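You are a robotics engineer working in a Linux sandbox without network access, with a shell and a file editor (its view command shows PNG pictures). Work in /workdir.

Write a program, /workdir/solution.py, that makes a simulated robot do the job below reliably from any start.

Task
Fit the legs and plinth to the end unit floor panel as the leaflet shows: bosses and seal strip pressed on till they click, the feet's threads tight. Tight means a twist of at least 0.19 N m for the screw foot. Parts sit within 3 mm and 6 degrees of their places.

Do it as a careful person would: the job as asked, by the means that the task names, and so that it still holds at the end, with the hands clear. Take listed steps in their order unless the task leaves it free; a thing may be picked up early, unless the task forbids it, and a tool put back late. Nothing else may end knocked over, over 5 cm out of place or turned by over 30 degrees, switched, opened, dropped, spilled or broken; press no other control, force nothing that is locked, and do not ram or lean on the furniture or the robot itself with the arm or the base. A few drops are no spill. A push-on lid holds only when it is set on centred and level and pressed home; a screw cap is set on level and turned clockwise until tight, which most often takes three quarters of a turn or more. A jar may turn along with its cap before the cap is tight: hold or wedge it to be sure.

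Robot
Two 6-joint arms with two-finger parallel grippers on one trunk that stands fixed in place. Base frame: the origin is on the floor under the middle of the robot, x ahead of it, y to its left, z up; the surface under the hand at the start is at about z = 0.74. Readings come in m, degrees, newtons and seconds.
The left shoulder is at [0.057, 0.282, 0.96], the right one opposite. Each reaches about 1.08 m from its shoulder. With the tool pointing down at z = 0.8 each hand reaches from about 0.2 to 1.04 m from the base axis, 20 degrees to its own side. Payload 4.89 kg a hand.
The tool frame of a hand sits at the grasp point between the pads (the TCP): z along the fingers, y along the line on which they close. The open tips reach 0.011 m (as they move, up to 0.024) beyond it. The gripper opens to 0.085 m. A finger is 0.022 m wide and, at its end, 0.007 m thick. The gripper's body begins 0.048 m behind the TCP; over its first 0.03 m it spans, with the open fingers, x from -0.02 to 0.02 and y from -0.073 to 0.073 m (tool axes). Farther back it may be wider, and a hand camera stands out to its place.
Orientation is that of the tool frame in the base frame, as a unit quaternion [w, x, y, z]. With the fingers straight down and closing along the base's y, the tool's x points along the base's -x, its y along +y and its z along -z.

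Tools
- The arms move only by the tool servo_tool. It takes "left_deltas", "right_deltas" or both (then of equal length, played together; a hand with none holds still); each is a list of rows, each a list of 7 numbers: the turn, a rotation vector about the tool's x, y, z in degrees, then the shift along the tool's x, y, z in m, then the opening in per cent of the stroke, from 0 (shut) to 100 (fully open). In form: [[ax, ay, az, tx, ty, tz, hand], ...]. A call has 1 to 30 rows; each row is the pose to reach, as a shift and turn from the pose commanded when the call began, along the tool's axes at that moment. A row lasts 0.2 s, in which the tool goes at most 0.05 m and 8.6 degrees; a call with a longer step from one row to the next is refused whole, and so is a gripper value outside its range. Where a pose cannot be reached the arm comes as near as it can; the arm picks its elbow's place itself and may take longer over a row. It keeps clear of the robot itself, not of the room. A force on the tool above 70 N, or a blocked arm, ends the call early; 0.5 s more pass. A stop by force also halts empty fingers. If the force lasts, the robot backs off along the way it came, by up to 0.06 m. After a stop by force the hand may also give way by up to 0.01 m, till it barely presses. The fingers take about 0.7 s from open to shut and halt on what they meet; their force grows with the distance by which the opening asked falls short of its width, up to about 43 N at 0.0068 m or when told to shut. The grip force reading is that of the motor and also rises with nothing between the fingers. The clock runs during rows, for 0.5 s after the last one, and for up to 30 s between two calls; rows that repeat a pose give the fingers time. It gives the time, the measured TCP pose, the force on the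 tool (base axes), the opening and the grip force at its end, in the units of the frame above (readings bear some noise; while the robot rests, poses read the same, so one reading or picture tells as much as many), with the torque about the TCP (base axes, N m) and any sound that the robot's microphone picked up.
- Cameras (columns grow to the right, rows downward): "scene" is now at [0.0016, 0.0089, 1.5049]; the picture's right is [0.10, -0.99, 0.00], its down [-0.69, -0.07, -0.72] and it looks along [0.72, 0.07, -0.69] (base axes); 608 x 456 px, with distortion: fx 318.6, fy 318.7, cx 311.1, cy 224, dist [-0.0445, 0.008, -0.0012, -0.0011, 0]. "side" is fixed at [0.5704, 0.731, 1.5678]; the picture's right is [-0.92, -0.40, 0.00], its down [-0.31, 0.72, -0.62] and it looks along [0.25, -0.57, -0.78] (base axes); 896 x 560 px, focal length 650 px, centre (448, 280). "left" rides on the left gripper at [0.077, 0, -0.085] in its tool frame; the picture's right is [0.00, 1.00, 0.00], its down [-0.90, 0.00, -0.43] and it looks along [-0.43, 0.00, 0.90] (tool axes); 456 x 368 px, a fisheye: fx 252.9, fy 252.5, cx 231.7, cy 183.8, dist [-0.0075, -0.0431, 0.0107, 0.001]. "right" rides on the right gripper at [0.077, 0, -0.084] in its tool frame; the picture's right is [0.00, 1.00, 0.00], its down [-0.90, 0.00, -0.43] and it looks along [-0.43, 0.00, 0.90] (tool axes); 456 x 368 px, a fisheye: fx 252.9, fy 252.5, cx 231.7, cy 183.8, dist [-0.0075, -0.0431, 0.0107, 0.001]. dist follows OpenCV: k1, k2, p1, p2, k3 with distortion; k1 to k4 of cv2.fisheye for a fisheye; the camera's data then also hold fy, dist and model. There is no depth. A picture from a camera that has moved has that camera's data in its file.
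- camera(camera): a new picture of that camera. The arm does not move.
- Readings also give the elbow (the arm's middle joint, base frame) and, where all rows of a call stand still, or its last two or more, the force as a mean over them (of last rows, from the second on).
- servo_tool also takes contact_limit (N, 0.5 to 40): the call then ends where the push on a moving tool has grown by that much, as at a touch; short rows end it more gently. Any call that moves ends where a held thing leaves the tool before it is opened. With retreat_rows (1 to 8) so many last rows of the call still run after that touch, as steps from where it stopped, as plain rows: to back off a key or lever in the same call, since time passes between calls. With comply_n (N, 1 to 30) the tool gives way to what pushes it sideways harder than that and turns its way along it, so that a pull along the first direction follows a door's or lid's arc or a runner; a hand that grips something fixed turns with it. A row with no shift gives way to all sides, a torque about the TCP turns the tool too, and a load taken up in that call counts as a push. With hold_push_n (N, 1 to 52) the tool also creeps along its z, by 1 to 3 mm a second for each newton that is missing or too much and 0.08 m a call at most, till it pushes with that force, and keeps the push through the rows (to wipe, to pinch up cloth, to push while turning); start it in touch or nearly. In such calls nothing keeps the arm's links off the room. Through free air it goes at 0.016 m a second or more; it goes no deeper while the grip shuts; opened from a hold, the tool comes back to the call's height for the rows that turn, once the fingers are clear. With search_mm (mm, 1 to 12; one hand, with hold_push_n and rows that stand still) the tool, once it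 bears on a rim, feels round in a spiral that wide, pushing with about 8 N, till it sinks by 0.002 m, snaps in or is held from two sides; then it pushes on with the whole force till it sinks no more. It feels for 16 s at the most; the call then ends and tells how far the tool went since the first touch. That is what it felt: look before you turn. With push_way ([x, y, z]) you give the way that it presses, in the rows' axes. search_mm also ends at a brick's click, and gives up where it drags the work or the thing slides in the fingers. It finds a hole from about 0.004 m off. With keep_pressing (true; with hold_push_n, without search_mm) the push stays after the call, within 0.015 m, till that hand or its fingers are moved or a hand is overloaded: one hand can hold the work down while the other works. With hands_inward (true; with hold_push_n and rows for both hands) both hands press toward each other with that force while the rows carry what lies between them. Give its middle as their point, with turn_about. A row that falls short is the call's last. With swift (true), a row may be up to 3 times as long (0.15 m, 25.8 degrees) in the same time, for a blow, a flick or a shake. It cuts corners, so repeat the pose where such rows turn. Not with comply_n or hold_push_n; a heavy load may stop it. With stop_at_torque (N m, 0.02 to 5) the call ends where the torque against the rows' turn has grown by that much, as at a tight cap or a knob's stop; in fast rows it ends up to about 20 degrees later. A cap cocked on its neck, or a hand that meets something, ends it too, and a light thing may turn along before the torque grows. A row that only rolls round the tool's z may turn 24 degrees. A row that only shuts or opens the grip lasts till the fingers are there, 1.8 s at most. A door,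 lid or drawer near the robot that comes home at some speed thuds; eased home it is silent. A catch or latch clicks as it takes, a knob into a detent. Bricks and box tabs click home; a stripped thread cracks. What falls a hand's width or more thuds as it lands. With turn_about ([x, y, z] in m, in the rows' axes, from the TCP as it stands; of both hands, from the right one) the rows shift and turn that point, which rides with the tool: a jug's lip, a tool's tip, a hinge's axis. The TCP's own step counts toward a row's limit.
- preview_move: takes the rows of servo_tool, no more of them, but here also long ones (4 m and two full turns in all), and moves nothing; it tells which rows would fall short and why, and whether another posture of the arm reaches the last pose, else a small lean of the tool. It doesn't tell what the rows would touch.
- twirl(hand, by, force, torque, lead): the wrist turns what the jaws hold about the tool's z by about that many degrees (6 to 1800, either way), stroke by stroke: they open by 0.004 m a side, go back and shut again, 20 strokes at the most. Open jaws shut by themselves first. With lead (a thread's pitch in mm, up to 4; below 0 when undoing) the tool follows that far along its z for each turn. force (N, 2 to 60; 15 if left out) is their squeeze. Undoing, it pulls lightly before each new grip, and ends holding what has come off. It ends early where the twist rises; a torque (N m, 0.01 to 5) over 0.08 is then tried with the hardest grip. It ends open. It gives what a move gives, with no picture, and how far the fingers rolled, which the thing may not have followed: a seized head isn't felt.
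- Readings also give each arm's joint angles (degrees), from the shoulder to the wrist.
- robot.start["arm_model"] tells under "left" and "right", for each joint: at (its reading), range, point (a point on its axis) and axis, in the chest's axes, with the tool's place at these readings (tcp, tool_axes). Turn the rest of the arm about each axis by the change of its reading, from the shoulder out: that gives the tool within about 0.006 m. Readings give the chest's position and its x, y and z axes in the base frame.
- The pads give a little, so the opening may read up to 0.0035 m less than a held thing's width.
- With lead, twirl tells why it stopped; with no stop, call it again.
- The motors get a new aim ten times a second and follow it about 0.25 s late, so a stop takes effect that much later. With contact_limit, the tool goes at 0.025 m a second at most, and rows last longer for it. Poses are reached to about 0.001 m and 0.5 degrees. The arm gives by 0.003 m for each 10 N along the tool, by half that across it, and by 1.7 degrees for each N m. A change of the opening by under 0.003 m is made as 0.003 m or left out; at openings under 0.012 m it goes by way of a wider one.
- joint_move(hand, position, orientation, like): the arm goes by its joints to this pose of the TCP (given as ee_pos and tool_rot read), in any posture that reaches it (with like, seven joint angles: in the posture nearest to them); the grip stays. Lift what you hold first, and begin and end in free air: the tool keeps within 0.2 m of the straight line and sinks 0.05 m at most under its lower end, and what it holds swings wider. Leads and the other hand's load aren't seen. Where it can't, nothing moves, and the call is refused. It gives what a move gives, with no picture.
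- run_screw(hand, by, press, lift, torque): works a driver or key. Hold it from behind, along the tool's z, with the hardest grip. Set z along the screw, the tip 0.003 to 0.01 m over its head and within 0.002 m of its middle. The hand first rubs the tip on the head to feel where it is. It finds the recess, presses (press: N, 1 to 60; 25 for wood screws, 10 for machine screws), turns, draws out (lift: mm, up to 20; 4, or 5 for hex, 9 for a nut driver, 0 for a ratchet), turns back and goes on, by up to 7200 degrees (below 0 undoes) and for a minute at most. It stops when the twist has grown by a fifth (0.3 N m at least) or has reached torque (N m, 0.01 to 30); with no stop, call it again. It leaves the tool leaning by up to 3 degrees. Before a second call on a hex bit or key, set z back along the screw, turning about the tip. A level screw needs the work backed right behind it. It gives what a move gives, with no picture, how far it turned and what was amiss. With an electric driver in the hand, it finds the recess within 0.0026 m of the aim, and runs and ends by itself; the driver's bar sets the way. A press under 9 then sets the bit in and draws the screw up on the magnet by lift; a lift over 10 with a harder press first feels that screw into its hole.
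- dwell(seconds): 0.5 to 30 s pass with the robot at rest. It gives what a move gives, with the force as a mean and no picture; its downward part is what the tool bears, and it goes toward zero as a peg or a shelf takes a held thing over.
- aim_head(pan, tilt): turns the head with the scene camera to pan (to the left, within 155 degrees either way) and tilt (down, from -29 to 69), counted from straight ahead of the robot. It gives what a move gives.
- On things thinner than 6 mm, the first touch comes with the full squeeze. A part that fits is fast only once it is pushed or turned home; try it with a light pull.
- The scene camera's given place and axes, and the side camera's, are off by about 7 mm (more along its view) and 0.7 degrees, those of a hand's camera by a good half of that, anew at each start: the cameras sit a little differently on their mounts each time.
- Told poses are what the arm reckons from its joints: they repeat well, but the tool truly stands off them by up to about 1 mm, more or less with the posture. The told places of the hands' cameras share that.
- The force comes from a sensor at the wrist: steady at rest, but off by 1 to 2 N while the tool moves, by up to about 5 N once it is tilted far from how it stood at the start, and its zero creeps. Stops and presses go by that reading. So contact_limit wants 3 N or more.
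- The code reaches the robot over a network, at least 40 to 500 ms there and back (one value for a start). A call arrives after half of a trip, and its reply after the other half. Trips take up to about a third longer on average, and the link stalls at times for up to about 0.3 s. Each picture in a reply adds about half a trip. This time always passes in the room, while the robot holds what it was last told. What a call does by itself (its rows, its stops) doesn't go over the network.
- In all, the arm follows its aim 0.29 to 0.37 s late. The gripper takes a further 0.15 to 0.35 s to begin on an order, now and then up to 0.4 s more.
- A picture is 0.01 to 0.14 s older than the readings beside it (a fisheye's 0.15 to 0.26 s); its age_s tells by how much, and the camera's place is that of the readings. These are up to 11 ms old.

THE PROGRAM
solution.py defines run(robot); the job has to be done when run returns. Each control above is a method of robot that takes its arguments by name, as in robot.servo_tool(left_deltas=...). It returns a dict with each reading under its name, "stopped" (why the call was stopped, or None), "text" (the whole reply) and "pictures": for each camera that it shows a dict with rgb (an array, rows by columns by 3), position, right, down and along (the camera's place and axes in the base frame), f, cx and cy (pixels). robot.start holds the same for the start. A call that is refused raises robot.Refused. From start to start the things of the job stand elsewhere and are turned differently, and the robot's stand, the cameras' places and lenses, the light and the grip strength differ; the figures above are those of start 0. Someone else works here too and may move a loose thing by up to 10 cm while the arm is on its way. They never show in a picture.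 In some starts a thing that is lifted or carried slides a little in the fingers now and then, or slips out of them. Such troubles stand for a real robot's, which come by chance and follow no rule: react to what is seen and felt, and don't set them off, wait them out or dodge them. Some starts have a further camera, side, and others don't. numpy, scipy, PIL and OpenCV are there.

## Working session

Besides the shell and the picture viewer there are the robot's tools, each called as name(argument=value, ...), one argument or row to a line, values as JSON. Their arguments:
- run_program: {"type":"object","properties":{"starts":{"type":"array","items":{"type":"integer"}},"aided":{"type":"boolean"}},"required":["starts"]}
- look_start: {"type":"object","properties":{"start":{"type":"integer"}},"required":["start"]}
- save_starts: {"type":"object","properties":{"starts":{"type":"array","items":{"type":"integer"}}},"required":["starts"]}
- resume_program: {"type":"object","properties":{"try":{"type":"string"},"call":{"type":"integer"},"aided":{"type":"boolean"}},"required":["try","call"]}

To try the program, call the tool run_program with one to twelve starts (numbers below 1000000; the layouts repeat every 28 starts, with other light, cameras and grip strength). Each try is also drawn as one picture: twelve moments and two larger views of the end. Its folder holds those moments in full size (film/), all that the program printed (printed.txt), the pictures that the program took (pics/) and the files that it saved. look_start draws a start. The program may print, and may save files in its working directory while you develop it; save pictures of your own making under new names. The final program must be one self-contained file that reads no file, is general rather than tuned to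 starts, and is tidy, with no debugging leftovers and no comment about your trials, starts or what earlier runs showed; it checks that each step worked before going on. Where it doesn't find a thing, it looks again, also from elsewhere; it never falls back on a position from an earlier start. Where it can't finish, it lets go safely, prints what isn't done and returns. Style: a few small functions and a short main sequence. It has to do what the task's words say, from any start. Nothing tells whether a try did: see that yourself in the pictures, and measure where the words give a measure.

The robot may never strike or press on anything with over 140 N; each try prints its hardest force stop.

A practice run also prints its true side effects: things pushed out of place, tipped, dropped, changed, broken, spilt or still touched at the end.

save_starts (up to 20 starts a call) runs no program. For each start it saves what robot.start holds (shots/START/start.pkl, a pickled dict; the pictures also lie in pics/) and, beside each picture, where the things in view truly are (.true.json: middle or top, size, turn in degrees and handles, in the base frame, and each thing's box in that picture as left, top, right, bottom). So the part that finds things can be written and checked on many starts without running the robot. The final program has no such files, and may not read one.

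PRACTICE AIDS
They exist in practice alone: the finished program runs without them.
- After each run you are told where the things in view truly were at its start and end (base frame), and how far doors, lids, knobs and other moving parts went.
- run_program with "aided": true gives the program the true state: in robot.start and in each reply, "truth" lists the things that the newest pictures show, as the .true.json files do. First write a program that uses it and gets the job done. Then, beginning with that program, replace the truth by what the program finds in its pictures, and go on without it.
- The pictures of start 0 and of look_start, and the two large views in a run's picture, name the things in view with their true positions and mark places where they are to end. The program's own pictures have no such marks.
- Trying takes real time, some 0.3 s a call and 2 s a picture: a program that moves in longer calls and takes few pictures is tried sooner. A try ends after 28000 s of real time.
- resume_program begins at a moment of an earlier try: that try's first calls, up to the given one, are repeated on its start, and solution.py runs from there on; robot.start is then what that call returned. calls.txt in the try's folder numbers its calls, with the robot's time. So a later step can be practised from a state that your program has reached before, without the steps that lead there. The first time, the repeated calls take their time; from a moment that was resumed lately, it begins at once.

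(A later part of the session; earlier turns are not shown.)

```bash
cd /workdir; cat src/f_arm.py src/g_cell.py
```

```text
# ---------------------------------------------------------------- the arms

UPPER_ARM, FOREARM, INSET, WRIST, TOOL = 0.425, 0.392, 0.134, 0.1, 0.242
LINK_RADII = np.repeat([0.07, 0.052], [12, 14])
LONGEST = UPPER_ARM + FOREARM - 0.006
CRUISE = TABLE + 0.17
BACK_OFF = 0.055
HAND_POINTS = {}


class Trouble(Exception):
    """A step did not work."""


def hand_points(opening):
    key = round(opening / 0.002)
    if key not in HAND_POINTS:
        solids = hand_solids(key * 0.002) + CAMERA_SOLIDS
        points = lattice(solids, 0.011)
        HAND_POINTS[key] = points[distance(solids, points) > -0.002]
    return HAND_POINTS[key]


def eased(count):
    """Shares of the way that start and end gently."""
    t = np.arange(1, count + 1) / count
    return 0.5 * t + 0.5 * t * t * (3 - 2 * t)


class Arm:
    """One arm with its hand and camera. A posture is: the heading of the arm's plane, the reach and height of the
    wrist in that plane, and the wrist's pitch, swing and roll."""

    def __init__(self, robot, name, readings):
        self.robot, self.name, self.readings = robot, name, readings
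        self.side = 1 if name == "left" else -1
        self.shoulder = np.array(readings["chest position"]) + robot.start["arm_model"][name]["point"][0]
        self.mount = np.eye(4)
        self.asked, self.clicked = STROKE, False
        self.release = None  # while the fingers are round something: the opening that frees them

    @property
    def pose(self):
        T = shift(*self.readings[self.name + "_ee_pos"])
        T[:3, :3] = Rotation.from_quat(np.roll(self.readings[self.name + "_tool_rot"], -1)).as_matrix()
        return T

    @property
    def opening(self):
        return min(self.readings[self.name + "_gripper_width"], STROKE)

    @property
    def force(self):
        return np.array(self.readings[self.name + "_contact_force"])

    def twist(self, point):
        """The torque on the tool about the upright axis through a point."""
        return self.readings[self.name + "_torque"][2] + np.cross(self.pose[:3, 3] - point, self.force)[2]

    def posture(self, T):
        z = T[:3, 2]
        w = T[:3, 3] - TOOL * z - self.shoulder
        way = np.arctan2(w[1], w[0]) + self.side * np.arcsin(min(1, INSET / np.hypot(w[0], w[1])))
        ahead, across = np.array([np.cos(way), np.sin(way), 0]), np.array([-np.sin(way), np.cos(way), 0])
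        a = unit(np.cross(z, across))
        p = w - WRIST * a
        pitch, roll = np.arctan2(a[2], a @ ahead), np.arctan2(-np.cross(z, a) @ T[:3, 0], -a @ T[:3, 0])
        return np.array([np.degrees(way), p @ ahead, p[2], *np.degrees([pitch, np.arcsin(z @ across), roll])])

    def pose_at(self, q):
        wrist = shift(*self.shoulder) @ turn(Z, q[0]) @ shift(q[1], -self.side * INSET, q[2]) @ turn(Y, -q[3])
        return wrist @ shift(WRIST) @ turn(X, q[4]) @ DOWN @ turn(Z, q[5]) @ shift(z=TOOL)

    def slack(self, T):
        """How far the pose lies within the arm's reach, in m; below zero it is out of reach."""
        q = self.posture(T)
        return min(LONGEST - np.hypot(q[1], q[2]), q[1] - 0.2, (173 - abs(q[5])) / 500, (65 - abs(q[4])) / 500)

    def link_points(self, T):
        """Points on the axes of the forearm and of the wrist's housings."""
        q = self.posture(T)
        plane = shift(*self.shoulder) @ turn(Z, q[0])
        span = min(np.hypot(q[1], q[2]), LONGEST)
        rise = np.arctan2(q[2], q[1]) + np.arccos((UPPER_ARM ** 2 + span ** 2 - FOREARM ** 2) / (2 * UPPER_ARM * span))
        elbow, end, cap, p = apply(plane, [[UPPER_ARM * np.cos(rise), 0, UPPER_ARM * np.sin(rise)], [q[1], 0, q[2]],
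                                           [q[1], self.side * 0.02, q[2]], [q[1], -self.side * INSET, q[2]]])
        w = T[:3, 3] - TOOL * T[:3, 2]
        links = [(elbow, end, 12), (cap, p, 6), (p - 0.3 * (w - p), w, 5), (w - 0.03 * T[:3, 2], w + 0.05 * T[:3, 2], 3)]
        return np.vstack([np.linspace(*link) for link in links])

    def solids(self, T, opening):
        links = [rod(r, z - r, z + r, x, y) for r, (x, y, z) in zip(LINK_RADII, self.link_points(T))]
        return links + placed(T, hand_solids(opening) + CAMERA_SOLIDS)

    def clearance(self, T, opening, room, load=None):
        """The least gap between the room and the arm, its hand and the points of its load (tool frame)."""
        points = hand_points(opening) if load is None else np.vstack([hand_points(opening), load])
        return min(room.gap(apply(T, points)), room.link_gap(self.link_points(T), LINK_RADII))

    def call(self, control, **arguments):
        try:
            reply = getattr(self.robot, control)(**arguments)
        except self.robot.Refused as refusal:
            raise Trouble("the robot refused: %s" % refusal)
        self.readings.update(reply)
        heard = " ".join(line for line in reply["text"].splitlines() if line.startswith("heard"))
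        self.clicked |= "snap" in heard or "click" in heard
        return reply

    def play(self, poses, opening=None, **options):
        """Runs through poses, a row each, with the fingers at an opening (m)."""
        self.asked = self.asked if opening is None else float(np.clip(opening, 0, STROKE))
        while True:
            first = as_vector(inv(self.pose) @ poses[0])
            if np.linalg.norm(first[:3]) > 0.049 or np.linalg.norm(first[3:]) > 8.5:
                poses = self.straight(poses[0], 0.04) + poses[1:]
            rows = []
            for T in poses[:30]:
                v = as_vector(inv(self.pose) @ T)
                if np.linalg.norm(v[3:]) > 170:
                    break
                rows.append([*map(float, v[3:]), *map(float, v[:3]), 100 * self.asked / STROKE])
            reply = self.call("servo_tool", **{self.name + "_deltas": rows}, **options)
            poses = poses[len(rows):]
            if not poses or reply["stopped"]:
                return reply

    def straight(self, goal, step=0.02):
        start = self.pose
        v = as_vector(inv(start) @ goal)
        count = int(1.3 * max(np.linalg.norm(v[:3]) / step, np.linalg.norm(v[3:]) / 6)) + 1
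        return [start @ nudge(v * t) for t in eased(count)]

    def line(self, goal, opening=None, step=0.02, **options):
        return self.play(self.straight(goal, step), opening, **options)

    def fingers(self, opening):
        return self.play([self.pose], opening)

    def press(self, force, poses, **options):
        """Runs through poses while pushing straight down."""
        return self.play(poses, hold_push_n=force, push_way=list(map(float, -self.pose[2, :3])), **options)

    def close_in(self, goal, opening):
        """The last of the way to a grip."""
        self.release = opening
        self.line(goal @ shift(z=-0.8 * BACK_OFF), opening)
        leant = "leant" in self.line(goal, contact_limit=8)["text"]
        if leant or np.linalg.norm(self.pose[:3, 3] - goal[:3, 3]) > 0.005:
            raise Trouble("the %s arm met something on its way in" % self.name)

    def withdraw(self):
        if self.release is not None:
            self.fingers(self.release)
            self.line(self.pose @ shift(z=-BACK_OFF))
            self.release = None

    def sweep(self, postures):
        """Poses along a chain of postures, spaced as rows."""
        chain = np.vstack([np.linspace(a, b, 12, endpoint=False) for a, b in zip(postures, postures[1:])] + [postures[-1]])
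        poses = [self.pose_at(q) for q in chain]
        steps = np.array([as_vector(inv(a) @ b) for a, b in zip(poses, poses[1:])])
        time = np.r_[0, np.cumsum(np.maximum(np.linalg.norm(steps[:, :3], axis=1) / 0.047,
                                             np.linalg.norm(steps[:, 3:], axis=1) / 8.1) + 1e-6)]
        marks = time[-1] * eased(int(1.27 * time[-1]) + 1)
        return [self.pose_at([np.interp(t, time, column) for column in chain.T]) for t in marks]

    def route(self, goal, opening, room, load=None):
        """Rows that lead to the goal clear of the room: directly, or by way of drawn-back and raised postures."""
        ends = self.pose, goal
        gaps = [self.clearance(T, opening, room, load) for T in ends]

        def away_from(T, out, height, back):
            q = self.posture(T @ shift(z=-out))
            height = max(q[2], min(q[2] + height, 0.45))
            reach = min(q[1] - back, np.sqrt(max(LONGEST, np.hypot(*q[1:3])) ** 2 - height ** 2))
            return [self.posture(T), q, np.r_[q[0], reach, height, q[3:]]]

        def clear(T, care):
            away = [T[:3, 3] - end[:3, 3] for end in ends]
            wanted = min([0.02] + [0.7 * gap - 0.001 + 0.15 * np.linalg.norm(d) for gap, d in zip(gaps, away)])
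            high = T[2, 3] > CRUISE or any(d[2] > np.hypot(d[0], d[1]) - 0.035 for d in away)
            return high and self.clearance(T, opening, room, load) > wanted - (1 - care) * abs(wanted)

        heights = 0, 0.05, 0.1, 0.17, 0.25
        lifts = sorted(itertools.product(heights, heights, (0, 0.06, 0.15)), key=lambda c: c[0] + c[1] + 4 * c[2])
        for care, outs, (first, last, back) in itertools.product((1, 0.5), ((0, 0), (0.035, 0), (0, 0.035)), lifts):
            poses = self.sweep(away_from(ends[0], outs[0], first, back) + away_from(goal, outs[1], last, back)[::-1])
            halfway = (a @ nudge(as_vector(inv(a) @ b) / 2) for a, b in zip([self.pose] + poses, poses))
            if all(clear(T, care) for T in itertools.chain(poses, halfway)):
                return poses
        raise Trouble("no clear way for the %s arm" % self.name)

    def travel(self, goal, room, opening=None, load=None):
        if opening is not None and opening < self.opening - 0.005:
            self.fingers(opening)
        for _ in range(2):
            stopped = self.play(self.route(goal, opening or self.opening, room, load), opening)["stopped"]
            if load is not None or "left the tool" not in (stopped or ""):
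                break
        if np.linalg.norm(self.pose[:3, 3] - goal[:3, 3]) > 0.01:
            raise Trouble("the %s arm was stopped: %s" % (self.name, stopped))

    def look(self):
        self.call("dwell", seconds=0.5)
        picture = self.robot.camera(camera=self.name)["pictures"][self.name]
        return View(picture, self.mount, placed(self.pose, hand_solids(self.opening)))


def aimed(eye, target, way=None):
    """The tool pose that puts the hand's camera at the eye, with the target in the free part of its picture."""
    along = unit(np.asarray(target, float) - eye)
    way = heading(along) if way is None else way
    right = unit(np.cross(turn(Z, way)[:3, 0] + 0.5 * Z, along))
    camera = shift(*eye)
    camera[:3, :3] = np.column_stack([right, np.cross(along, right), along])
    return camera @ turn(X, -8) @ inv(CAMERA)


# ---------------------------------------------------------------- the workplace

UNKNOWN_FURNITURE = [box(0.52, 1.5, -1, 1, 0.6, 0.895), box(1.1, 1.5, -1, 1, 0.6, 1.02)]
# For the left hand: its camera's place, the spot that it looks at, and its heading; y counts from the panel.
OUTLOOKS = [((0.58, 0.29, 1.1), (0.72, 0.27), 0), ((0.8, 0.27, 1.08), (0.88, 0.2), -30),
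            ((0.94, 0.17, 1.06), (0.93, 0.16), -130), ((0.72, 0.2, 1.02), (0.78, 0.03), -75),
            ((0.68, -0.03, 1.02), (0.8, 0.1), 45)]


def furniture(board):
    """What stands fixed around the board's stand: a higher bench on the left, and the leaflets behind."""
    at = shift(*board[:2, 3], TABLE)
    leaflets = placed(shift(0.053) @ turn(Y, 30), [box(0, 0.05, 0.05, 0.49, 0, 0.31)]) + placed(
        shift(0.04) @ turn(Y, 20), [box(0, 0.1, -0.8, 0.05, 0, 0.2)]) + [box(0.085, 0.4, -0.8, 0.05, 0, 0.28)]
    bench = [box(-0.46, 0.5, 0.52, 1.2, -0.1, 0.14), box(-0.14, 0.5, 0.59, 1.2, 0.14, 0.19), box(0.17, 0.5, 0.52, 1.2, 0.14, 0.35)]
    return placed(at, leaflets + bench)


class Cell:
    """The arms, and what is known of the things on the table."""

    def __init__(self, robot):
        self.readings = dict(robot.start)
        self.arms = [Arm(robot, name, self.readings) for name in ("left", "right")]
        self.parts, self.clutter, self.hold = [], cKDTree(np.zeros((1, 3))), None
        self.complete = None  # the volume of the first survey that showed the whole kit
        self.furniture = UNKNOWN_FURNITURE

    def all(self, shape):
        return [part for part in self.parts if part.shape is shape]

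    def lacking(self, shape):
        return KIT[shape] - len(self.all(shape))

    @property
    def panel(self):
        return self.all(PANEL)[0]

    @property
    def board(self):
        return self.all(BOARD)[0]

    def others(self, *ignored):
        return solids_of(part for part in self.parts if part not in ignored)

    def room(self, *ignored):
        return Room(self.furniture + self.others(*ignored), self.clutter)

    def other(self, arm):
        return self.arms[self.arms[0] is arm]

    def travel(self, arm, goal, opening=None):
        """Moves a hand, with what it holds, clear of all else."""
        other, hold = self.other(arm), self.hold if self.hold and self.hold.arm is arm else None
        solids = self.furniture + self.others(hold and hold.part) + other.solids(other.pose, other.opening)
        arm.travel(goal, Room(solids, self.clutter), opening, hold and apply(hold.offset, hold.part.shape.points))

    def rest(self, arm):
        goal = shift(0.45, arm.side * 0.42, 1.05) @ DOWN
        if np.linalg.norm(arm.pose[:3, 3] - goal[:3, 3]) > 0.02:
            self.travel(arm, goal)

    def look_from(self, arm, eye, target, way):
        """A picture from about there, in a list; the list is empty if the hand cannot get there."""
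        goal = aimed(np.array(eye), (*target, TABLE + 0.02), way)
        for _ in range(30):
            if arm.slack(goal) < 0.003:
                goal = shift(*0.01 * unit(arm.shoulder - goal[:3, 3])[:2]) @ goal
        self.rest(self.other(arm))
        try:
            self.travel(arm, goal, STROKE)
        except Trouble:
            return []
        return [arm.look()]

    def move_panel(self, pose):
        change = pose @ inv(self.panel.pose)
        for part in self.parts:
            if part.fitted or part is self.panel:
                part.pose = change @ part.pose


def find_panel(cell, views):
    """Finds the panel, or follows it if it has been moved."""
    if cell.parts:
        pose, score = settle(PANEL, cell.panel.pose, views, cell.others(cell.panel))
        log("panel still there? %.2f" % score, mm(inv(cell.panel.pose) @ pose))
        if score > SEEN:
            return cell.move_panel(pose)
    found = discover(Volume(views, (0.6, -0.35), (1.0, 0.45)), {PANEL: 1}, [], [])
    if not found:
        raise Trouble("the floor panel was not found")
    if any(part.fitted for part in cell.parts):
        ways = (found[0].pose, found[0].pose @ turn(Z, 180))
        cell.move_panel(max(ways, key=lambda pose: pose[:3, 0] @ cell.panel.pose[:3, 0]))
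    else:
        cell.parts[:1] = found


def search_as_laid_out(cell, volume):
    for group in ([BOARD], [TUBE, FOOT, BOSS, RING], [STRIP, GRILLE]):
        fixed = [] if cell.furniture is UNKNOWN_FURNITURE else cell.furniture
        cell.parts += discover(volume, {shape: cell.lacking(shape) for shape in group}, cell.parts, fixed)
        if cell.all(BOARD) and not fixed:
            cell.furniture = furniture(cell.board.pose)


def search_astray(cell, volume, lost):
    """Searches for the parts that have fallen or been moved, where something has changed."""
    cell.parts += discover(volume, {BOARD: cell.lacking(BOARD)}, cell.parts, cell.furniture)
    volume.earlier, rated = cell.complete, []
    for shape in ORDER:
        if cell.lacking(shape) and shape is not BOARD:
            hints = [part.pose for part in lost if part.shape is shape]
            rated += candidates(volume, shape, cell.lacking(shape), hints, cell.parts, cell.furniture)
    volume.earlier = None
    for rating, part in sorted(rated, key=lambda entry: -entry[0]):
        if cell.lacking(part.shape) and not any(overlap(part, other) for other in cell.parts):
            log("  astray", part.shape.name, "%.2f" % rating, 1000 * part.pose[:3, 3], round(tilt(part.pose)))
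            part.astray, part.misses = True, [miss for old in lost for miss in old.misses]
            cell.parts.append(part)


def find_parts(cell, views):
    """Keeps the loose parts that are still where they were, and searches for the others."""
    lost = []
    for part in cell.parts[1:]:
        if not part.fitted:
            part.pose, score = resettle(part.shape, part.pose, best_views(views, part.pose, part.shape, 4), cell.others(part))
            log("  still there?", part.shape.name, "%.2f" % score)
            if score < STILL_THERE or part.astray and cell.complete:
                cell.parts.remove(part)
                lost.append(part)
    y = cell.panel.pose[1, 3]
    volume = Volume(views, *(cell.complete.bounds if cell.complete else ((0.58, y - 0.5), (1.05, y + 0.44))))
    if cell.complete:
        search_astray(cell, volume, lost)
    else:
        search_as_laid_out(cell, volume)
    volume.remove(cell.parts)
    cell.clutter = volume.clutter()
    if not cell.complete and len(cell.parts) == sum(KIT.values()):
        volume.remove(cell.parts[1:], 0.012)
        cell.complete, volume.parts = volume, [Part(part.shape, part.pose) for part in cell.parts]


def survey(cell, aside=0.0):
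    """Looks the table over with both hands, from places shifted by aside, and finds the parts."""
    views = {arm: cell.look_from(arm, (0.64 + aside, 0.15 * arm.side, 1.14), (0.78, 0.15 * arm.side), 0)
             for arm in cell.arms[::-1]}
    find_panel(cell, sum(views.values(), []))
    y = cell.panel.pose[1, 3]
    for arm in cell.arms:
        for (ex, ey, ez), (x, across), way in OUTLOOKS:
            eye = ex + aside, y + (ey + aside) * arm.side, ez
            views[arm] += cell.look_from(arm, eye, (x, y + across * arm.side), way * arm.side)
        if not any(part.fitted for part in cell.parts):
            arm.mount, cell.panel.pose, _ = calibrate(views[arm], cell.panel.pose)
            for view in views[arm]:
                view.mount = arm.mount
    views = sum(views.values(), [])
    cell.move_panel(settle(PANEL, cell.panel.pose, views, cell.others(cell.panel))[0])
    find_parts(cell, views)
```

```bash
cd /workdir; cat src/h_plan.py src/i_skills.py
```

```text
# ---------------------------------------------------------------- choosing grips

# pose: the tool in the part's frame; width: of the part there; spare: how much wider the fingers come in
Grip = namedtuple("Grip", "pose width spare cost")
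Move = namedtuple("Move", "cost arm part grip start goal")

# How far a part is lifted off its place, and how far it goes down into its seat.
LIFT = {BOSS: 0.03, TUBE: 0.04, FOOT: 0.035, RING: 0.03, BOARD: 0.035, GRILLE: 0.03, STRIP: 0.03}
ENTRY = {BOSS: 0.011, TUBE: 0.028, FOOT: 0.021, RING: 0.101, BOARD: 0.017, GRILLE: 0.05, STRIP: 0.009}
LEANS = (0, -10, 10, -20, 20, -30, 30, -40, 40, -50, 50, 60)


def seats(shape):
    """Where the parts of a kind belong, in the panel's frame; for a foot, where its thread begins to bite."""
    heights = {BOSS: 0, TUBE: 0.005, RING: 0.032, FOOT: 0.114}
    if shape in heights:
        return [shift(x, y, heights[shape]) for x, y in LEGS[:KIT[shape]]]
    return [shift(0.0902, 0, {BOARD: 0, GRILLE: 0.09, STRIP: 0.132}[shape])]


def pinches(width, low, top, leans=LEANS, spare=0.018, at=np.eye(4), cost=0.0):
    """Grips across y that reach down to the height low; what the pads cover below top is centred on the z axis."""
    tip = tip_reach(width)
    for lean in leans:
        tool = DOWN @ turn(Y, lean)
        pad = apply(tool, lattice([box(-0.011, 0.011, 0, 0, tip - 0.037, tip)], 0.002))
        rise = low - pad[:, 2].min()
        pose = at @ shift(-pad[pad[:, 2] + rise < top, 0].mean(), 0, rise) @ tool
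        yield Grip(pose, width, spare, cost + (lean / 30) ** 2 + 0.3 * (lean > 0))


def grips(shape):
    if shape is BOSS:
        return [*pinches(0.0414, 0.008, 0.0315, LEANS[:-1])]
    if shape is TUBE:
        lying = [Grip(shift(z=0.105) @ DOWN @ turn(Y, lean) @ shift(z=-0.0135), 0.0326, 0.018, 3) for lean in (-45, -55, 45, 55)]
        return [*pinches(0.0326, 0.1, 0.13), *lying]
    if shape is FOOT:
        return [*pinches(0.0554, 0.028, 0.0415)]
    if shape is RING:
        # Well leant, so that the tube passes the palm; with the camera on top, which then looks down the tube.
        ends = [grip for way in (90, -90)
                for grip in pinches(0.0655, 0.0015, 0.011, (40, 45, 50), 0.014, shift(0.012) @ turn(Z, way))]
        return ends + [grip for way in (0, 30, -30) for half in (0, 180)
                       for grip in pinches(0.041, 0.0015, 0.0125, (0, -20, 20, 45), 0.014, turn(Z, way + half), 0.5)]
    if shape is GRILLE:
        return [grip for y in (0, 0.025, -0.025)
                for grip in pinches(0.022, 0.02, 0.04, LEANS[:-1], 0.022, shift(y=y) @ turn(Z, 90), abs(y) * 40)]
    if shape is STRIP:
        return [grip for y in (0, 0.03, -0.03, 0.06, -0.06)
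                for grip in pinches(0.021, 0.0015, 0.0135, LEANS[:-3], at=shift(y=y) @ turn(Z, 90), cost=abs(y) * 15)]
    # The board is held from inside its notch by opening the fingers, or by its faces under the notch.
    inside = [Grip(shift(-0.006, 0, 0.14) @ turn(Z, half) @ DOWN @ turn(Y, sign * lean) @ shift(z=0.018), 0.062, -0.008,
                   lean / 30 + half / 100) for half, sign in ((0, -1), (180, 1)) for lean in range(20, 50, 5)]
    return inside + [grip for way in (90, -90) for grip in pinches(0.016, 0.065, 0.09, (0, 10), at=turn(Z, way))]


def alike(shape, pose):
    """The poses that look and fit the same."""
    return [pose @ turn(Z, way) for way in range(0, 360, shape.period or 15)]


def lift(part):
    """How far a part is raised to be clear of what it rests on or in."""
    seated = part.pose[2, 3] > TABLE + 0.04
    return max(LIFT[part.shape], seated * (ENTRY[part.shape] + 0.014))


def takes(part, grip):
    """(cost, pose): how a part may be taken. The light grille, while it stands, tips over a little to suit the fingers."""
    def missed(tool):
        return sum(abs(T[:3, 1] @ tool[:3, 1]) > 0.9 and np.linalg.norm((T - tool)[:3, 3]) < 0.015 for T in part.misses)

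    about = shift(z=0.03)
    tips = (0, 10, -10, 20, -20, 30, -30) if part.shape is GRILLE and tilt(part.pose) < 45 else (0,)
    return [(abs(tip) / 6 + 4 * missed(pose @ grip.pose), pose @ about @ turn(Y, tip) @ inv(about))
            for pose in alike(part.shape, part.pose) for tip in tips]


def stance(arm, grip, poses, top, room, limit):
    """The cheapest (cost, pose) at which the arm can take or leave a part, and raise it to the height top."""
    ranked = []
    for cost, pose in poses:
        tool = pose @ grip.pose
        stops = [tool, shift(z=top - pose[2, 3]) @ tool, tool @ shift(z=-BACK_OFF)]
        slack = min(arm.slack(T) for T in stops)
        if slack > 0.002:
            q = arm.posture(tool)
            ranked.append((cost + 0.5 * (q[5] / 180) ** 2 + (q[4] / 90) ** 2 + 30 * max(0, 0.02 - slack), pose, stops))
    best, opening = (limit, None), min(grip.width + grip.spare, STROKE)
    for cost, pose, stops in sorted(ranked, key=lambda entry: entry[0]):
        gap = 1.0
        for T in stops:
            if gap > 0.002 and cost + 200 * max(0, 0.012 - gap) < best[0]:
                gap = min(gap, arm.clearance(T, opening, room))
        cost += 200 * max(0, 0.012 - gap)
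        if gap > 0.002 and cost < best[0]:
            cost += room.crowding(apply(stops[0], hand_points(opening)))
            best = (cost, pose) if cost < best[0] else best
    return best


def best_move(arms, part, goals, entry, room, limit=20.0):
    """The cheapest way to bring the part to one of the goals (cost, pose) with a single grip, or None."""
    best, top = None, min(pose[2, 3] for _, pose in goals) + entry + 0.012
    for grip, arm in itertools.product(sorted(grips(part.shape), key=lambda g: g.cost), arms):
        first, start = stance(arm, grip, takes(part, grip), part.pose[2, 3] + lift(part), room, limit - grip.cost)
        if start is not None:
            last, goal = stance(arm, grip, goals, top, room, limit - grip.cost - first)
            if goal is not None:
                limit = grip.cost + first + last
                best = Move(limit, arm, part, grip, start, goal)
    return best


def room_in_turn(cell, part):
    """The room as it is when a part's turn comes, with the earlier steps done."""
    earlier = ORDER[:ORDER.index(part.shape)]
    done = [Part(shape, cell.panel.pose @ place) for shape in earlier for place in seats(shape)]
    rest = [other for other in cell.parts if other is not part and other.shape not in earlier]
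    return Room(cell.furniture + solids_of(done + rest), cell.clutter)


def fitting_move(cell, part, seat, start=None, limit=20.0):
    """The best move to the seat, from where the part is or from start."""
    there = part if start is None else Part(part.shape, start)
    goals = [(0, pose) for pose in alike(part.shape, cell.panel.pose @ seat)]
    return best_move(cell.arms, there, goals, ENTRY[part.shape], room_in_turn(cell, part), limit)


def stopovers(cell, part):
    """Poses in which a part can wait for a better grip: on the panel, or turned where it lies."""
    shape, panel = part.shape, cell.panel.pose
    if shape is BOARD:
        return [panel @ seats(BOARD)[0] @ turn(Z, 180)]
    ways = {GRILLE: (0, 25, -25), RING: (90, -90, 60, -60, 120, -120)}.get(shape, (0,))
    spots = [panel @ shift(x, 0, -shape.points[:, 2].min()) @ turn(Z, way) for x in (-0.014, -0.065, 0.014, 0.06) for way in ways]
    if shape in (RING, GRILLE):
        here = shift(*part.middle[:2], TABLE)
        spots += [here @ turn(Z, way) @ shift(*-shape.middle[:2]) for way in range(0, shape.period, 30)]
    room = cell.room(part)
    return [spot for spot in spots if distance(room.solids, apply(shift(z=0.005) @ spot, shape.points)).min() > 0.004]


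def stopover_move(cell, part, seat, limit):
    """The first of two moves by way of a stopover, with the cost of both; None if that is over the limit."""
    best, room = None, cell.room(part)
    for spot in stopovers(cell, part):
        crowding = room.crowding(apply(spot, part.shape.points)) if spot[2, 3] < TABLE + 0.01 else 0
        second = fitting_move(cell, part, seat, spot, limit - crowding)
        goals = [(crowding, pose) for pose in alike(part.shape, spot)]
        first = second and best_move(cell.arms, part, goals, 0.02, room, limit - second.cost)
        if first:
            limit = first.cost + second.cost
            best = first._replace(cost=limit)
    return best


# ---------------------------------------------------------------- taking, carrying and letting go

class Hold:
    """A part in a hand. home is where it was taken from; offset is its pose in the tool's frame, and taken what that
    was when it was gripped or last slid; planned tells whether its goal was chosen for the way in which it now sits."""

    def __init__(self, move, tool):
        self.arm, self.part, self.grip = move.arm, move.part, move.grip
        self.home, self.clear_height = move.part.pose, move.part.pose[2, 3] + lift(move.part)
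        x, _, z = (inv(self.arm.pose) @ tool)[:3, 3]
        self.offset = self.taken = shift(x, 0, z) @ inv(move.grip.pose)
        self.planned = True

    @property
    def pose(self):
        return self.arm.pose @ self.offset

    @property
    def firm(self):
        return abs(self.arm.opening - self.grip.width) < 0.005

    def check(self):
        if not self.firm:
            raise Trouble("the %s is not in the fingers" % self.part.shape.name)

    def move(self, pose, **options):
        self.arm.line(pose @ inv(self.offset), **options)
        self.check()

    def push(self, force, rows=8):
        self.arm.press(force, [self.arm.pose] * rows)
        self.check()

    def height(self, goal):
        return self.pose[2, 3] - goal[2, 3]


def grasp(cell, move):
    """Takes hold of a part, with a last look at it on the way."""
    arm, part, grip = move.arm, move.part, move.grip
    tool = move.start @ grip.pose
    part.misses.append(tool)
    cell.rest(cell.other(arm))
    cell.travel(arm, tool @ shift(z=-BACK_OFF), grip.width + grip.spare)
    view = arm.look()
    pose, score = resettle(part.shape, part.pose, [view], cell.others(part))
    log("k%d" % keep("hover", view, parts=dump(cell), index=cell.parts.index(part), pose=pose), "reach", part.shape.name, arm.name, "cost %.1f lean %d score %.2f" % (move.cost, 180 - tilt(tool), score), "moved", mm(shift(*-part.pose[:3, 3]) @ pose @ inv(part.pose) @ shift(*part.pose[:3, 3])), "at", 1000 * pose[:3, 3], true_of(cell, part.shape, pose))
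    unsure = part.shape is STRIP and np.linalg.norm((pose - part.pose)[:3, 3]) > 0.004  # its ends are out of sight
    if not part.fitted and (score < STILL_THERE or unsure):
        raise Trouble("the %s is not where it was" % part.shape.name)
    tool, part.pose = pose @ inv(part.pose) @ tool, pose
    arm.close_in(tool, grip.width + grip.spare)
    arm.fingers(STROKE if grip.spare < 0 else 0)
    hold = cell.hold = Hold(move, tool)
    arm.clicked = False
    log("  width", arm.opening, "off", 1000 * as_vector(inv(tool) @ arm.pose)[:3], arm.force)
    hold.check()
    part.misses.pop()
    return hold


def pick(cell, move):
    hold = grasp(cell, move)
    hold.move(shift(z=lift(move.part)) @ hold.pose, step=0.01)
    return hold


def inspect(cell, hold):
    """Takes a picture and finds how the part really sits in the fingers; also tells whether it has slid in them anew."""
    view, shape, tool = hold.arm.look(), hold.part.shape, hold.arm.pose
    hold.check()
    hold.offset, slid = held_offset(shape, view, tool, hold.taken)
    log("  k%d held %.2f" % (keep("held", view, parts=dump(cell), index=cell.parts.index(hold.part), nominal=tool @ hold.taken, pose=hold.pose, tool=tool), 0), mm(hold.offset @ inv(hold.taken)), true_of(cell, shape, hold.pose), "SLID" * int(slid))
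    if slid:
        hold.taken, hold.planned = hold.offset, False
    return view, slid


def suited(cell, hold, goal, over):
    """The like pose that suits the way in which the part sits in the fingers, for a hand that comes from over @ goal."""
    poses = [(0.5 * (way > 0), pose) for way, pose in enumerate(alike(hold.part.shape, goal))]
    _, goal = stance(hold.arm, hold.grip._replace(pose=inv(hold.offset)), poses, (over @ goal)[2, 3], cell.room(hold.part), 40)
    if goal is None:
        raise Trouble("the %s cannot be put there as it sits in the fingers" % hold.part.shape.name)
    return goal


def carry(cell, hold, goal, over):
    """Brings the part to over @ goal; returns the goal, turned if need be, and a picture taken there."""
    for _ in range(3):
        goal = goal if hold.planned else suited(cell, hold, goal, over)
        cell.travel(hold.arm, over @ goal @ inv(hold.offset))
        hold.check()
        view, slid = inspect(cell, hold)
        if not slid:
            return goal, view
    raise Trouble("the %s keeps sliding in the fingers" % hold.part.shape.name)


def aims(hold, goal):
    """The goal, then poses a little aside of it, the likeliest first."""
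    shape = hold.part.shape
    step = 0.002 if shape is BOARD else 0.001
    across = unit(hold.arm.pose[:3, 1] * [1, 1, 0])
    cells = itertools.product([0] if shape is STRIP else range(-3, 4), range(-3, 4))
    return [shift(*step * (a * np.cross(across, Z) + b * across)) @ goal
            for a, b in sorted(cells, key=lambda c: np.hypot(c[0], 1.3 * c[1]))]


def lower(hold, aim):
    """Lowers the part till it touches, and eases it past catches; tells whether it went all the way."""
    shape = hold.part.shape
    for _ in range(4):
        hold.move(shift(z=-0.006) @ aim, contact_limit=7 if shape is BOARD else 5)
        stuck = hold.height(aim)
        log("    touch", 1000 * (hold.pose - aim)[:3, 3], hold.arm.force)
        if stuck < min(ENTRY[shape] - 0.004, 0.008):
            return True
        if shape in PLINTH and stuck > ENTRY[shape] - 0.005:
            return False
        hold.push(5, 3)
        if hold.height(aim) > stuck - 0.001:
            return False
    return False


def feel_in(hold, goal, height, count):
    """Lowers the part from a height at so many aims in turn, till it goes down; tells whether it did."""
    above = shift(z=height)
    hold.move(shift(z=0.004) @ above @ goal)
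    hold.clear_height = hold.pose[2, 3] + 0.005
    for aim in aims(hold, goal)[:count]:
        log("   aim", 1000 * (aim - goal)[:2, 3])
        hold.move(above @ aim)
        if lower(hold, aim):
            return True
        hold.move(shift(z=-hold.height(above @ aim)) @ hold.pose)
    return False


def let_go(cell, hold, pose):
    hold.part.pose, cell.hold = pose, None
    hold.arm.withdraw()


def set_down(cell, hold, pose):
    height = lift(Part(hold.part.shape, pose))
    pose, _ = carry(cell, hold, pose, shift(z=height))
    if not feel_in(hold, pose, height - 0.005, 11):
        raise Trouble("the %s does not go down there" % hold.part.shape.name)
    let_go(cell, hold, pose)


def put_back(cell, hold):
    """Sets a part down where it came from, or else on a stopover."""
    hold.planned = False
    for place in [hold.home] + stopovers(cell, hold.part):
        try:
            hold.move(shift(z=max(0, hold.clear_height - hold.pose[2, 3])) @ hold.pose, step=0.01)
            return set_down(cell, hold, place)
        except Trouble as trouble:
            print("While putting back:", trouble)
            if cell.hold is None or not hold.firm:
                return
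    hold.arm.line(shift(z=TABLE - hold.arm.pose[2, 3]) @ hold.arm.pose, contact_limit=5)
```

```bash
cd /workdir; cat src/i_t_over.py src/j_steps.py
```

```text
# ---------------------------------------------------------------- righting a fallen part, from hand to hand

# Where a part can be pinched however it lies: frames with y across it, and its width there.
HANDLES = {
    BOSS: [(shift(z=0.018), 0.0414), (shift(z=-0.007), 0.013), (shift(z=0.0015), 0.058)],
    TUBE: [(shift(z=z), 0.0326) for z in (0.04, 0.065)],
    FOOT: [(shift(z=0.01), 0.0204), (shift(z=0.036), 0.0554)],
    RING: [(shift(z=0.006) @ turn(Z, way), 0.041) for way in (0, 30, -30)] + [
        (shift(0.03, 0, 0.0055), 0.012), (shift(0.012, 0, 0.006) @ turn(Z, 90), 0.0655),
        (shift(0, 0, 0.006) @ turn(X, 90), 0.0125)],
    GRILLE: [(shift(0, y, 0.025) @ turn(X, 90), 0.05) for y in (0.03, -0.03)] + [
        (shift(0, y, 0.02) @ turn(Z, 90), 0.022) for y in (0.035, -0.035)],
    STRIP: [(shift(0, y, 0.0068) @ way, width) for y in (0.04, -0.04, 0.09, -0.09)
            for way, width in ((turn(Z, 90), 0.021), (turn(X, 90), 0.0135))],
}


def any_grips(shape):
    """Grips from all sides, in which only the pads touch the part."""
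    for (handle, width), half, way in itertools.product(HANDLES.get(shape, ()), (0, 180), range(0, 360, 15)):
        for depth in (0.012, 0.006, 0.003, 0) if shape.period or not half else ():
            tool = handle @ turn(Z, half) @ turn(Y, way) @ shift(z=depth - tip_reach(width))
            points = apply(inv(tool), shape.points)
            if all(distance(hand_solids(width + wider) + CAMERA_SOLIDS, points + back * Z).min() > gap
                   for wider, back, gap in ((0.002, 0, 0), (0.013, 0, 0.004), (0.013, 0.015, 0.004))):
                yield Grip(tool, width, 0.013, 3 - 250 * depth)


def hands_gap(a, b):
    """The gap between two hands on one part, also while they are open and while they come or go."""
    gap = 1.0
    for (p, q), back in itertools.product(((a, b), (b, a)), (0, 0.025)):
        for width in (q.width, q.width + q.spare):
            if gap > 0.003:
                points = apply(inv(q.pose) @ p.pose @ shift(z=-back), hand_points(p.width + p.spare))
                gap = min(gap, distance(hand_solids(width) + CAMERA_SOLIDS, points).min())
    return gap


def in_the_air(cell, part, giver, a, b):
    """A pose over the table in which the giver can hold the part by grip a and the other arm by grip b, or None."""
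    wrists = [(grip.pose @ shift(z=-TOOL))[:3, 3] for grip in (a, b)]
    middle, across = (a.pose + b.pose)[:3, 3] / 2, unit(wrists[0] - wrists[1]) * giver.side
    ahead = unit(np.cross(across, np.mean(wrists, axis=0) - middle))
    own, room, taker = shift(*middle), cell.room(part), cell.other(giver)
    own[:3, :3] = np.column_stack([ahead, across, np.cross(ahead, across)])
    for z, x, pitch, yaw in itertools.product((1.0, 1.1), (0.7, 0.62), (-30, 0, -55), (0, 25, -25)):
        pose = shift(x, 0, z) @ turn(Z, yaw) @ turn(Y, pitch) @ inv(own)
        stops = [(arm, pose @ grip.pose @ shift(z=-back)) for arm, grip in ((giver, a), (taker, b)) for back in (0, BACK_OFF)]
        if all(arm.slack(T) > 0.015 for arm, T in stops) and room.gap(apply(pose, part.shape.points)) > 0.03 \
                and all(arm.clearance(T, STROKE, room) > 0.03 for arm, T in stops) \
                and (distance(giver.solids(stops[0][1], a.width), taker.link_points(stops[2][1])) - LINK_RADII).min() > 0.02:
            return pose
    return None


def takings(cell, part, seat):
    """The moves that end in the seat, wherever they may start."""
    shape, room, moves = part.shape, room_in_turn(cell, part), []
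    goals = [(0, pose) for pose in alike(shape, cell.panel.pose @ seat)]
    for grip, arm in itertools.product(grips(shape), cell.arms):
        cost, goal = stance(arm, grip, goals, goals[0][1][2, 3] + ENTRY[shape] + 0.012, room, 20)
        if goal is not None:
            moves.append(Move(grip.cost + cost, arm, part, grip, None, goal))
    return sorted(moves, key=lambda move: move.cost)


def meeting(cell, giver, grip, moves, limit):
    """For a part held by a grip: its pose in the air and the other arm's best move on from there; None if over the limit."""
    best = None
    for move in (move for move in moves if move.arm is not giver):
        for turned in alike(move.part.shape, np.eye(4))[::1 if move.part.shape.period else 2]:
            second = move.grip._replace(pose=turned @ move.grip.pose)
            angle = np.degrees(np.arccos(np.clip(grip.pose[:3, 2] @ second.pose[:3, 2], -1, 1)))
            cost = move.cost + max(0, angle - 110) / 10
            gap = hands_gap(grip, second) if 40 < angle < 145 and cost < limit else 0
            cost += 300 * max(0, 0.012 - gap)
            pose = in_the_air(cell, move.part, giver, grip, second) if gap > 0.003 and cost < limit else None
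            if pose is not None:
                best, limit = (pose, move._replace(cost=cost, start=pose @ turned)), cost
    return best


def giving(cell, part, seat):
    """The best move that lifts a part so that the other hand can take it over and fit it, or None."""
    room, lifts = cell.room(part), []
    for grip, arm in itertools.product(any_grips(part.shape), cell.arms):
        starts = [(cost - 4 * down + 4, pose) for cost, pose in takes(part, grip)
                  for down in [-(pose @ grip.pose)[2, 2]] if down > 0.5 and abs((pose @ grip.pose)[2, 1]) < 0.3]
        cost, start = stance(arm, grip, starts, part.pose[2, 3] + lift(part), room, 20)
        if start is not None:
            lifts.append(Move(grip.cost + cost, arm, part, grip, start, None))
    best, limit, moves = None, 30, takings(cell, part, seat)
    for move in sorted(lifts, key=lambda move: move.cost):
        found = meeting(cell, move.arm, move.grip, moves, limit - move.cost)
        if found:
            best, limit = move._replace(goal=found[0]), move.cost + found[1].cost
    return best


def hand_over(cell, move, seat):
    """One hand lifts the part and holds it out, and the other takes it; returns the new hold and the part's goal."""
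    giver, part, moves = move.arm, move.part, takings(cell, move.part, seat)
    hold, grip = pick(cell, move), move.grip
    for _ in range(3):
        found = meeting(cell, giver, grip, moves, 30)
        if not found:
            break
        pose, move = found
        cell.travel(giver, pose @ inv(hold.offset))
        hold.check()
        if not inspect(cell, hold)[1]:
            part.pose, opening = hold.pose, move.grip.width + move.grip.spare
            tool = part.pose @ inv(pose) @ move.start @ move.grip.pose
            log("  hand over", giver.name, "angle %d" % np.degrees(np.arccos(giver.pose[:3, 2] @ tool[:3, 2])), "widths", grip.width, move.grip.width, 1000 * part.pose[:3, 3])
            cell.travel(move.arm, tool @ shift(z=-BACK_OFF), opening)
            move.arm.close_in(tool, opening)
            move.arm.fingers(0)
            taken = Hold(move, tool)
            log("  width", move.arm.opening, move.arm.force, giver.force)
            taken.check()
            cell.hold, taken.home, taken.clear_height, move.arm.clicked = taken, hold.home, 0, False
            giver.withdraw()
            cell.rest(giver)
            return taken, move.goal
        grip = grip._replace(pose=inv(hold.offset))
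    raise Trouble("the %s cannot be handed over" % part.shape.name)


# ---------------------------------------------------------------- fitting a part

# The pushes (N) that send a part home; bosses and the strip take the next one until they click.
PUSHES = {BOSS: (30, 38), TUBE: (15,), RING: (), BOARD: (), GRILLE: (6,), STRIP: (30,), FOOT: (5,)}


def sight_assembly(cell, views):
    """Corrects the place of the panel, with all that is fitted to it."""
    panel, hold = cell.panel.pose, cell.hold
    legs = [part for part in cell.parts if part.fitted and part.shape not in PLINTH]
    whole = Shape("assembly", PANEL.solids + placed(inv(panel), solids_of(legs)), None, PANEL.marks, step=0.004)
    others = cell.others(cell.panel, *legs, hold and hold.part)
    pose, score = fit(whole, panel, views, [0.003, 0.003, 0.0005, 0.1, 0.1, 1], others=others)
    log("  k%d assembly %.2f" % (keep("assembly", views[0], parts=dump(cell), pose=pose), score), mm(inv(panel) @ pose), true_of(cell, PANEL, pose))
    if score < SEEN:
        raise Trouble("the floor panel is not where it was")
    cell.move_panel(pose)


def sight_board(cell, views):
    """Corrects the place of the board, which stands loosely on its pegs, and of what is fitted to it."""
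    board, hold = cell.board.pose, cell.hold
    riders = [part for part in cell.parts if part.shape in PLINTH and part.fitted]
    whole = Shape("plinth", placed(inv(board), solids_of(riders)), None, BOARD.marks)
    others = cell.others(*riders, hold and hold.part)
    fits = [fit(whole, board @ shift(y=y), views, [0.002, 0.003, 0.0005, 0.2, 0.05, 0.5], reaches=(5, 4, 3, 3, 2, 2), others=others)
            for y in (0, 0.005, -0.005, 0.01, -0.01)]
    pose, score = max(fits, key=lambda entry: entry[1] - 3 * np.linalg.norm((entry[0] - board)[:3, 3]))
    log("  k%s board %.2f" % ([keep("board", v, parts=dump(cell), pose=pose) for v in views], score), mm(inv(cell.panel.pose) @ pose), true_of(cell, BOARD, pose))
    if score < SEEN:
        raise Trouble("the plinth board is not where it was")
    for part in riders:
        part.pose = pose @ inv(board) @ part.pose


def line_up(cell, hold, seat):
    """Brings the part over its seat and looks at both; returns the pose in which it belongs."""
    shape, views = hold.part.shape, []
    onto_board = shape in (GRILLE, STRIP)
    for aside in (0.026, -0.026) if onto_board else (0,):
        goal, over = cell.panel.pose @ seat, shift(*cell.panel.pose[:3, :3] @ [aside, 0, ENTRY[shape] + 0.014])
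        if not aside or hold.arm.slack(over @ goal @ inv(hold.offset)) > -0.005:
            goal, view = carry(cell, hold, goal, over)
            view.blockers += placed(hold.pose, shape.solids)
            seat, views = inv(cell.panel.pose) @ goal, views + [view]
    if not views:
        raise Trouble("the place of the %s is out of reach" % shape.name)
    sight_assembly(cell, views)
    if not onto_board:
        return cell.panel.pose @ seat
    sight_board(cell, views)
    return cell.board.pose @ inv(seats(BOARD)[0]) @ seat


def enter(cell, hold, seat):
    """Puts the part into its seat, with a new look and a wider search each time that it won't go; returns its pose."""
    for count in (5, 11, 21):
        goal = hold.part.pose = line_up(cell, hold, seat)
        if feel_in(hold, goal, ENTRY[hold.part.shape] + 0.005, count):
            return goal
    raise Trouble("the %s does not go in" % hold.part.shape.name)


def press_home(hold):
    """Pushes the part into its seat. The strip clicks only where its ends are flush, so it is tried along the board."""
    shape, arm, start = hold.part.shape, hold.arm, hold.pose
    for along in (0, 2, -2, 4, -4, 6, -6, 8, -8, 10, -10) if shape is STRIP else (0,):
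        if along and not arm.clicked:
            hold.move(shift(z=0.003) @ hold.pose)
            hold.move(start @ shift(0, along / 1000, 0.003))
            hold.move(start @ shift(0, along / 1000, -0.004), contact_limit=4)
        for force in PUSHES[shape]:
            if not arm.clicked:
                hold.push(force)
                log("   home", along, arm.clicked, 1000 * (hold.pose - start)[:3, 3], arm.force)
                hold.push(1, 4)
    if shape in (BOSS, STRIP) and not arm.clicked:
        raise Trouble("the %s did not click" % shape.name)


def confirm(cell, arm, part):
    """Looks whether a part has stayed in its seat after the hand has let go."""
    pose, score = fit(part.shape, part.pose, [arm.look()], [0.002, 0.002, 0.002, 1, 1, 4], others=cell.others(part))
    off = as_vector(inv(part.pose) @ pose)
    if score < 0.35 or np.linalg.norm(off[:3]) > 0.007 or np.linalg.norm(off[3:]) > 8:
        raise Trouble("the %s is not seen in its seat" % part.shape.name)


def choose(cell, parts, seat):
    """The best move of one of the parts to the seat. Where there is none, or it is too dear, one is set down anew first."""
    best = first = None
    for part in parts:
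        best = fitting_move(cell, part, seat, limit=best.cost if best else 20) or best
    if not best or best.cost > 6:
        for part in parts:
            first = stopover_move(cell, part, seat, first.cost if first else best.cost - 1 if best else 20) or first
    if first:
        set_down(cell, pick(cell, first), first.goal)
        best = fitting_move(cell, first.part, seat)
    return best


def lay_ready(cell, shape):
    """Moves a part that would be hard to take once the tubes stand."""
    choose(cell, cell.all(shape), seats(shape)[0])


def fetch(cell, shape, seat):
    """Takes a loose part so that it can go into the seat, those astray or in the way first; returns the hold and the goal."""
    loose = [part for part in cell.all(shape) if not part.fitted]
    in_the_way = [part for part in loose if np.linalg.norm((part.pose - cell.panel.pose @ seat)[:3, 3]) < 0.02]
    for parts in (in_the_way, [part for part in loose if part.astray], loose):
        move = choose(cell, parts, seat)
        if move:
            return pick(cell, move), move.goal
        for part in parts:
            move = giving(cell, part, seat)
            if move:
                return hand_over(cell, move, seat)
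    raise Trouble("no %s was found that a hand can bring to its place" % shape.name)


def fit_part(cell, shape, seat):
    hold, goal = fetch(cell, shape, seat)
    goal = enter(cell, hold, inv(cell.panel.pose) @ goal)
    press_home(hold)
    let_go(cell, hold, goal)
    log("  after", after(cell, hold.part, hold.arm))
    if not hold.arm.clicked:
        confirm(cell, hold.arm, hold.part)
    hold.part.fitted = True


def centre_board(cell):
    """Looks at the plinth, and slides it along to its place by the strip if it has strayed."""
    for _ in range(3):
        x, y = cell.board.pose[:2, 3]
        arm = cell.arms[int(y < 0)]
        views = sum((cell.look_from(arm, (x - 0.13, y + side, 1.06), (x - 0.02, y + side), 0) for side in (0.08, -0.08)), [])
        if not views:
            raise Trouble("the plinth cannot be seen")
        sight_assembly(cell, views)
        sight_board(cell, views)
        panel, strip = cell.panel.pose, cell.all(STRIP)[0]
        astray = (inv(panel) @ cell.board.pose)[1, 3]
        if abs(astray) < 0.0015:
            return
        back = shift(*-astray * panel[:3, 1])
        move = best_move(cell.arms, strip, [(0, pose) for pose in alike(STRIP, strip.pose)], 0, cell.room(strip))
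        if not move:
            raise Trouble("the plinth cannot be reached")
        hold = grasp(cell, move)
        hold.move(back @ hold.pose)
        let_go(cell, hold, strip.pose)
    raise Trouble("the plinth does not stay in its place")
```

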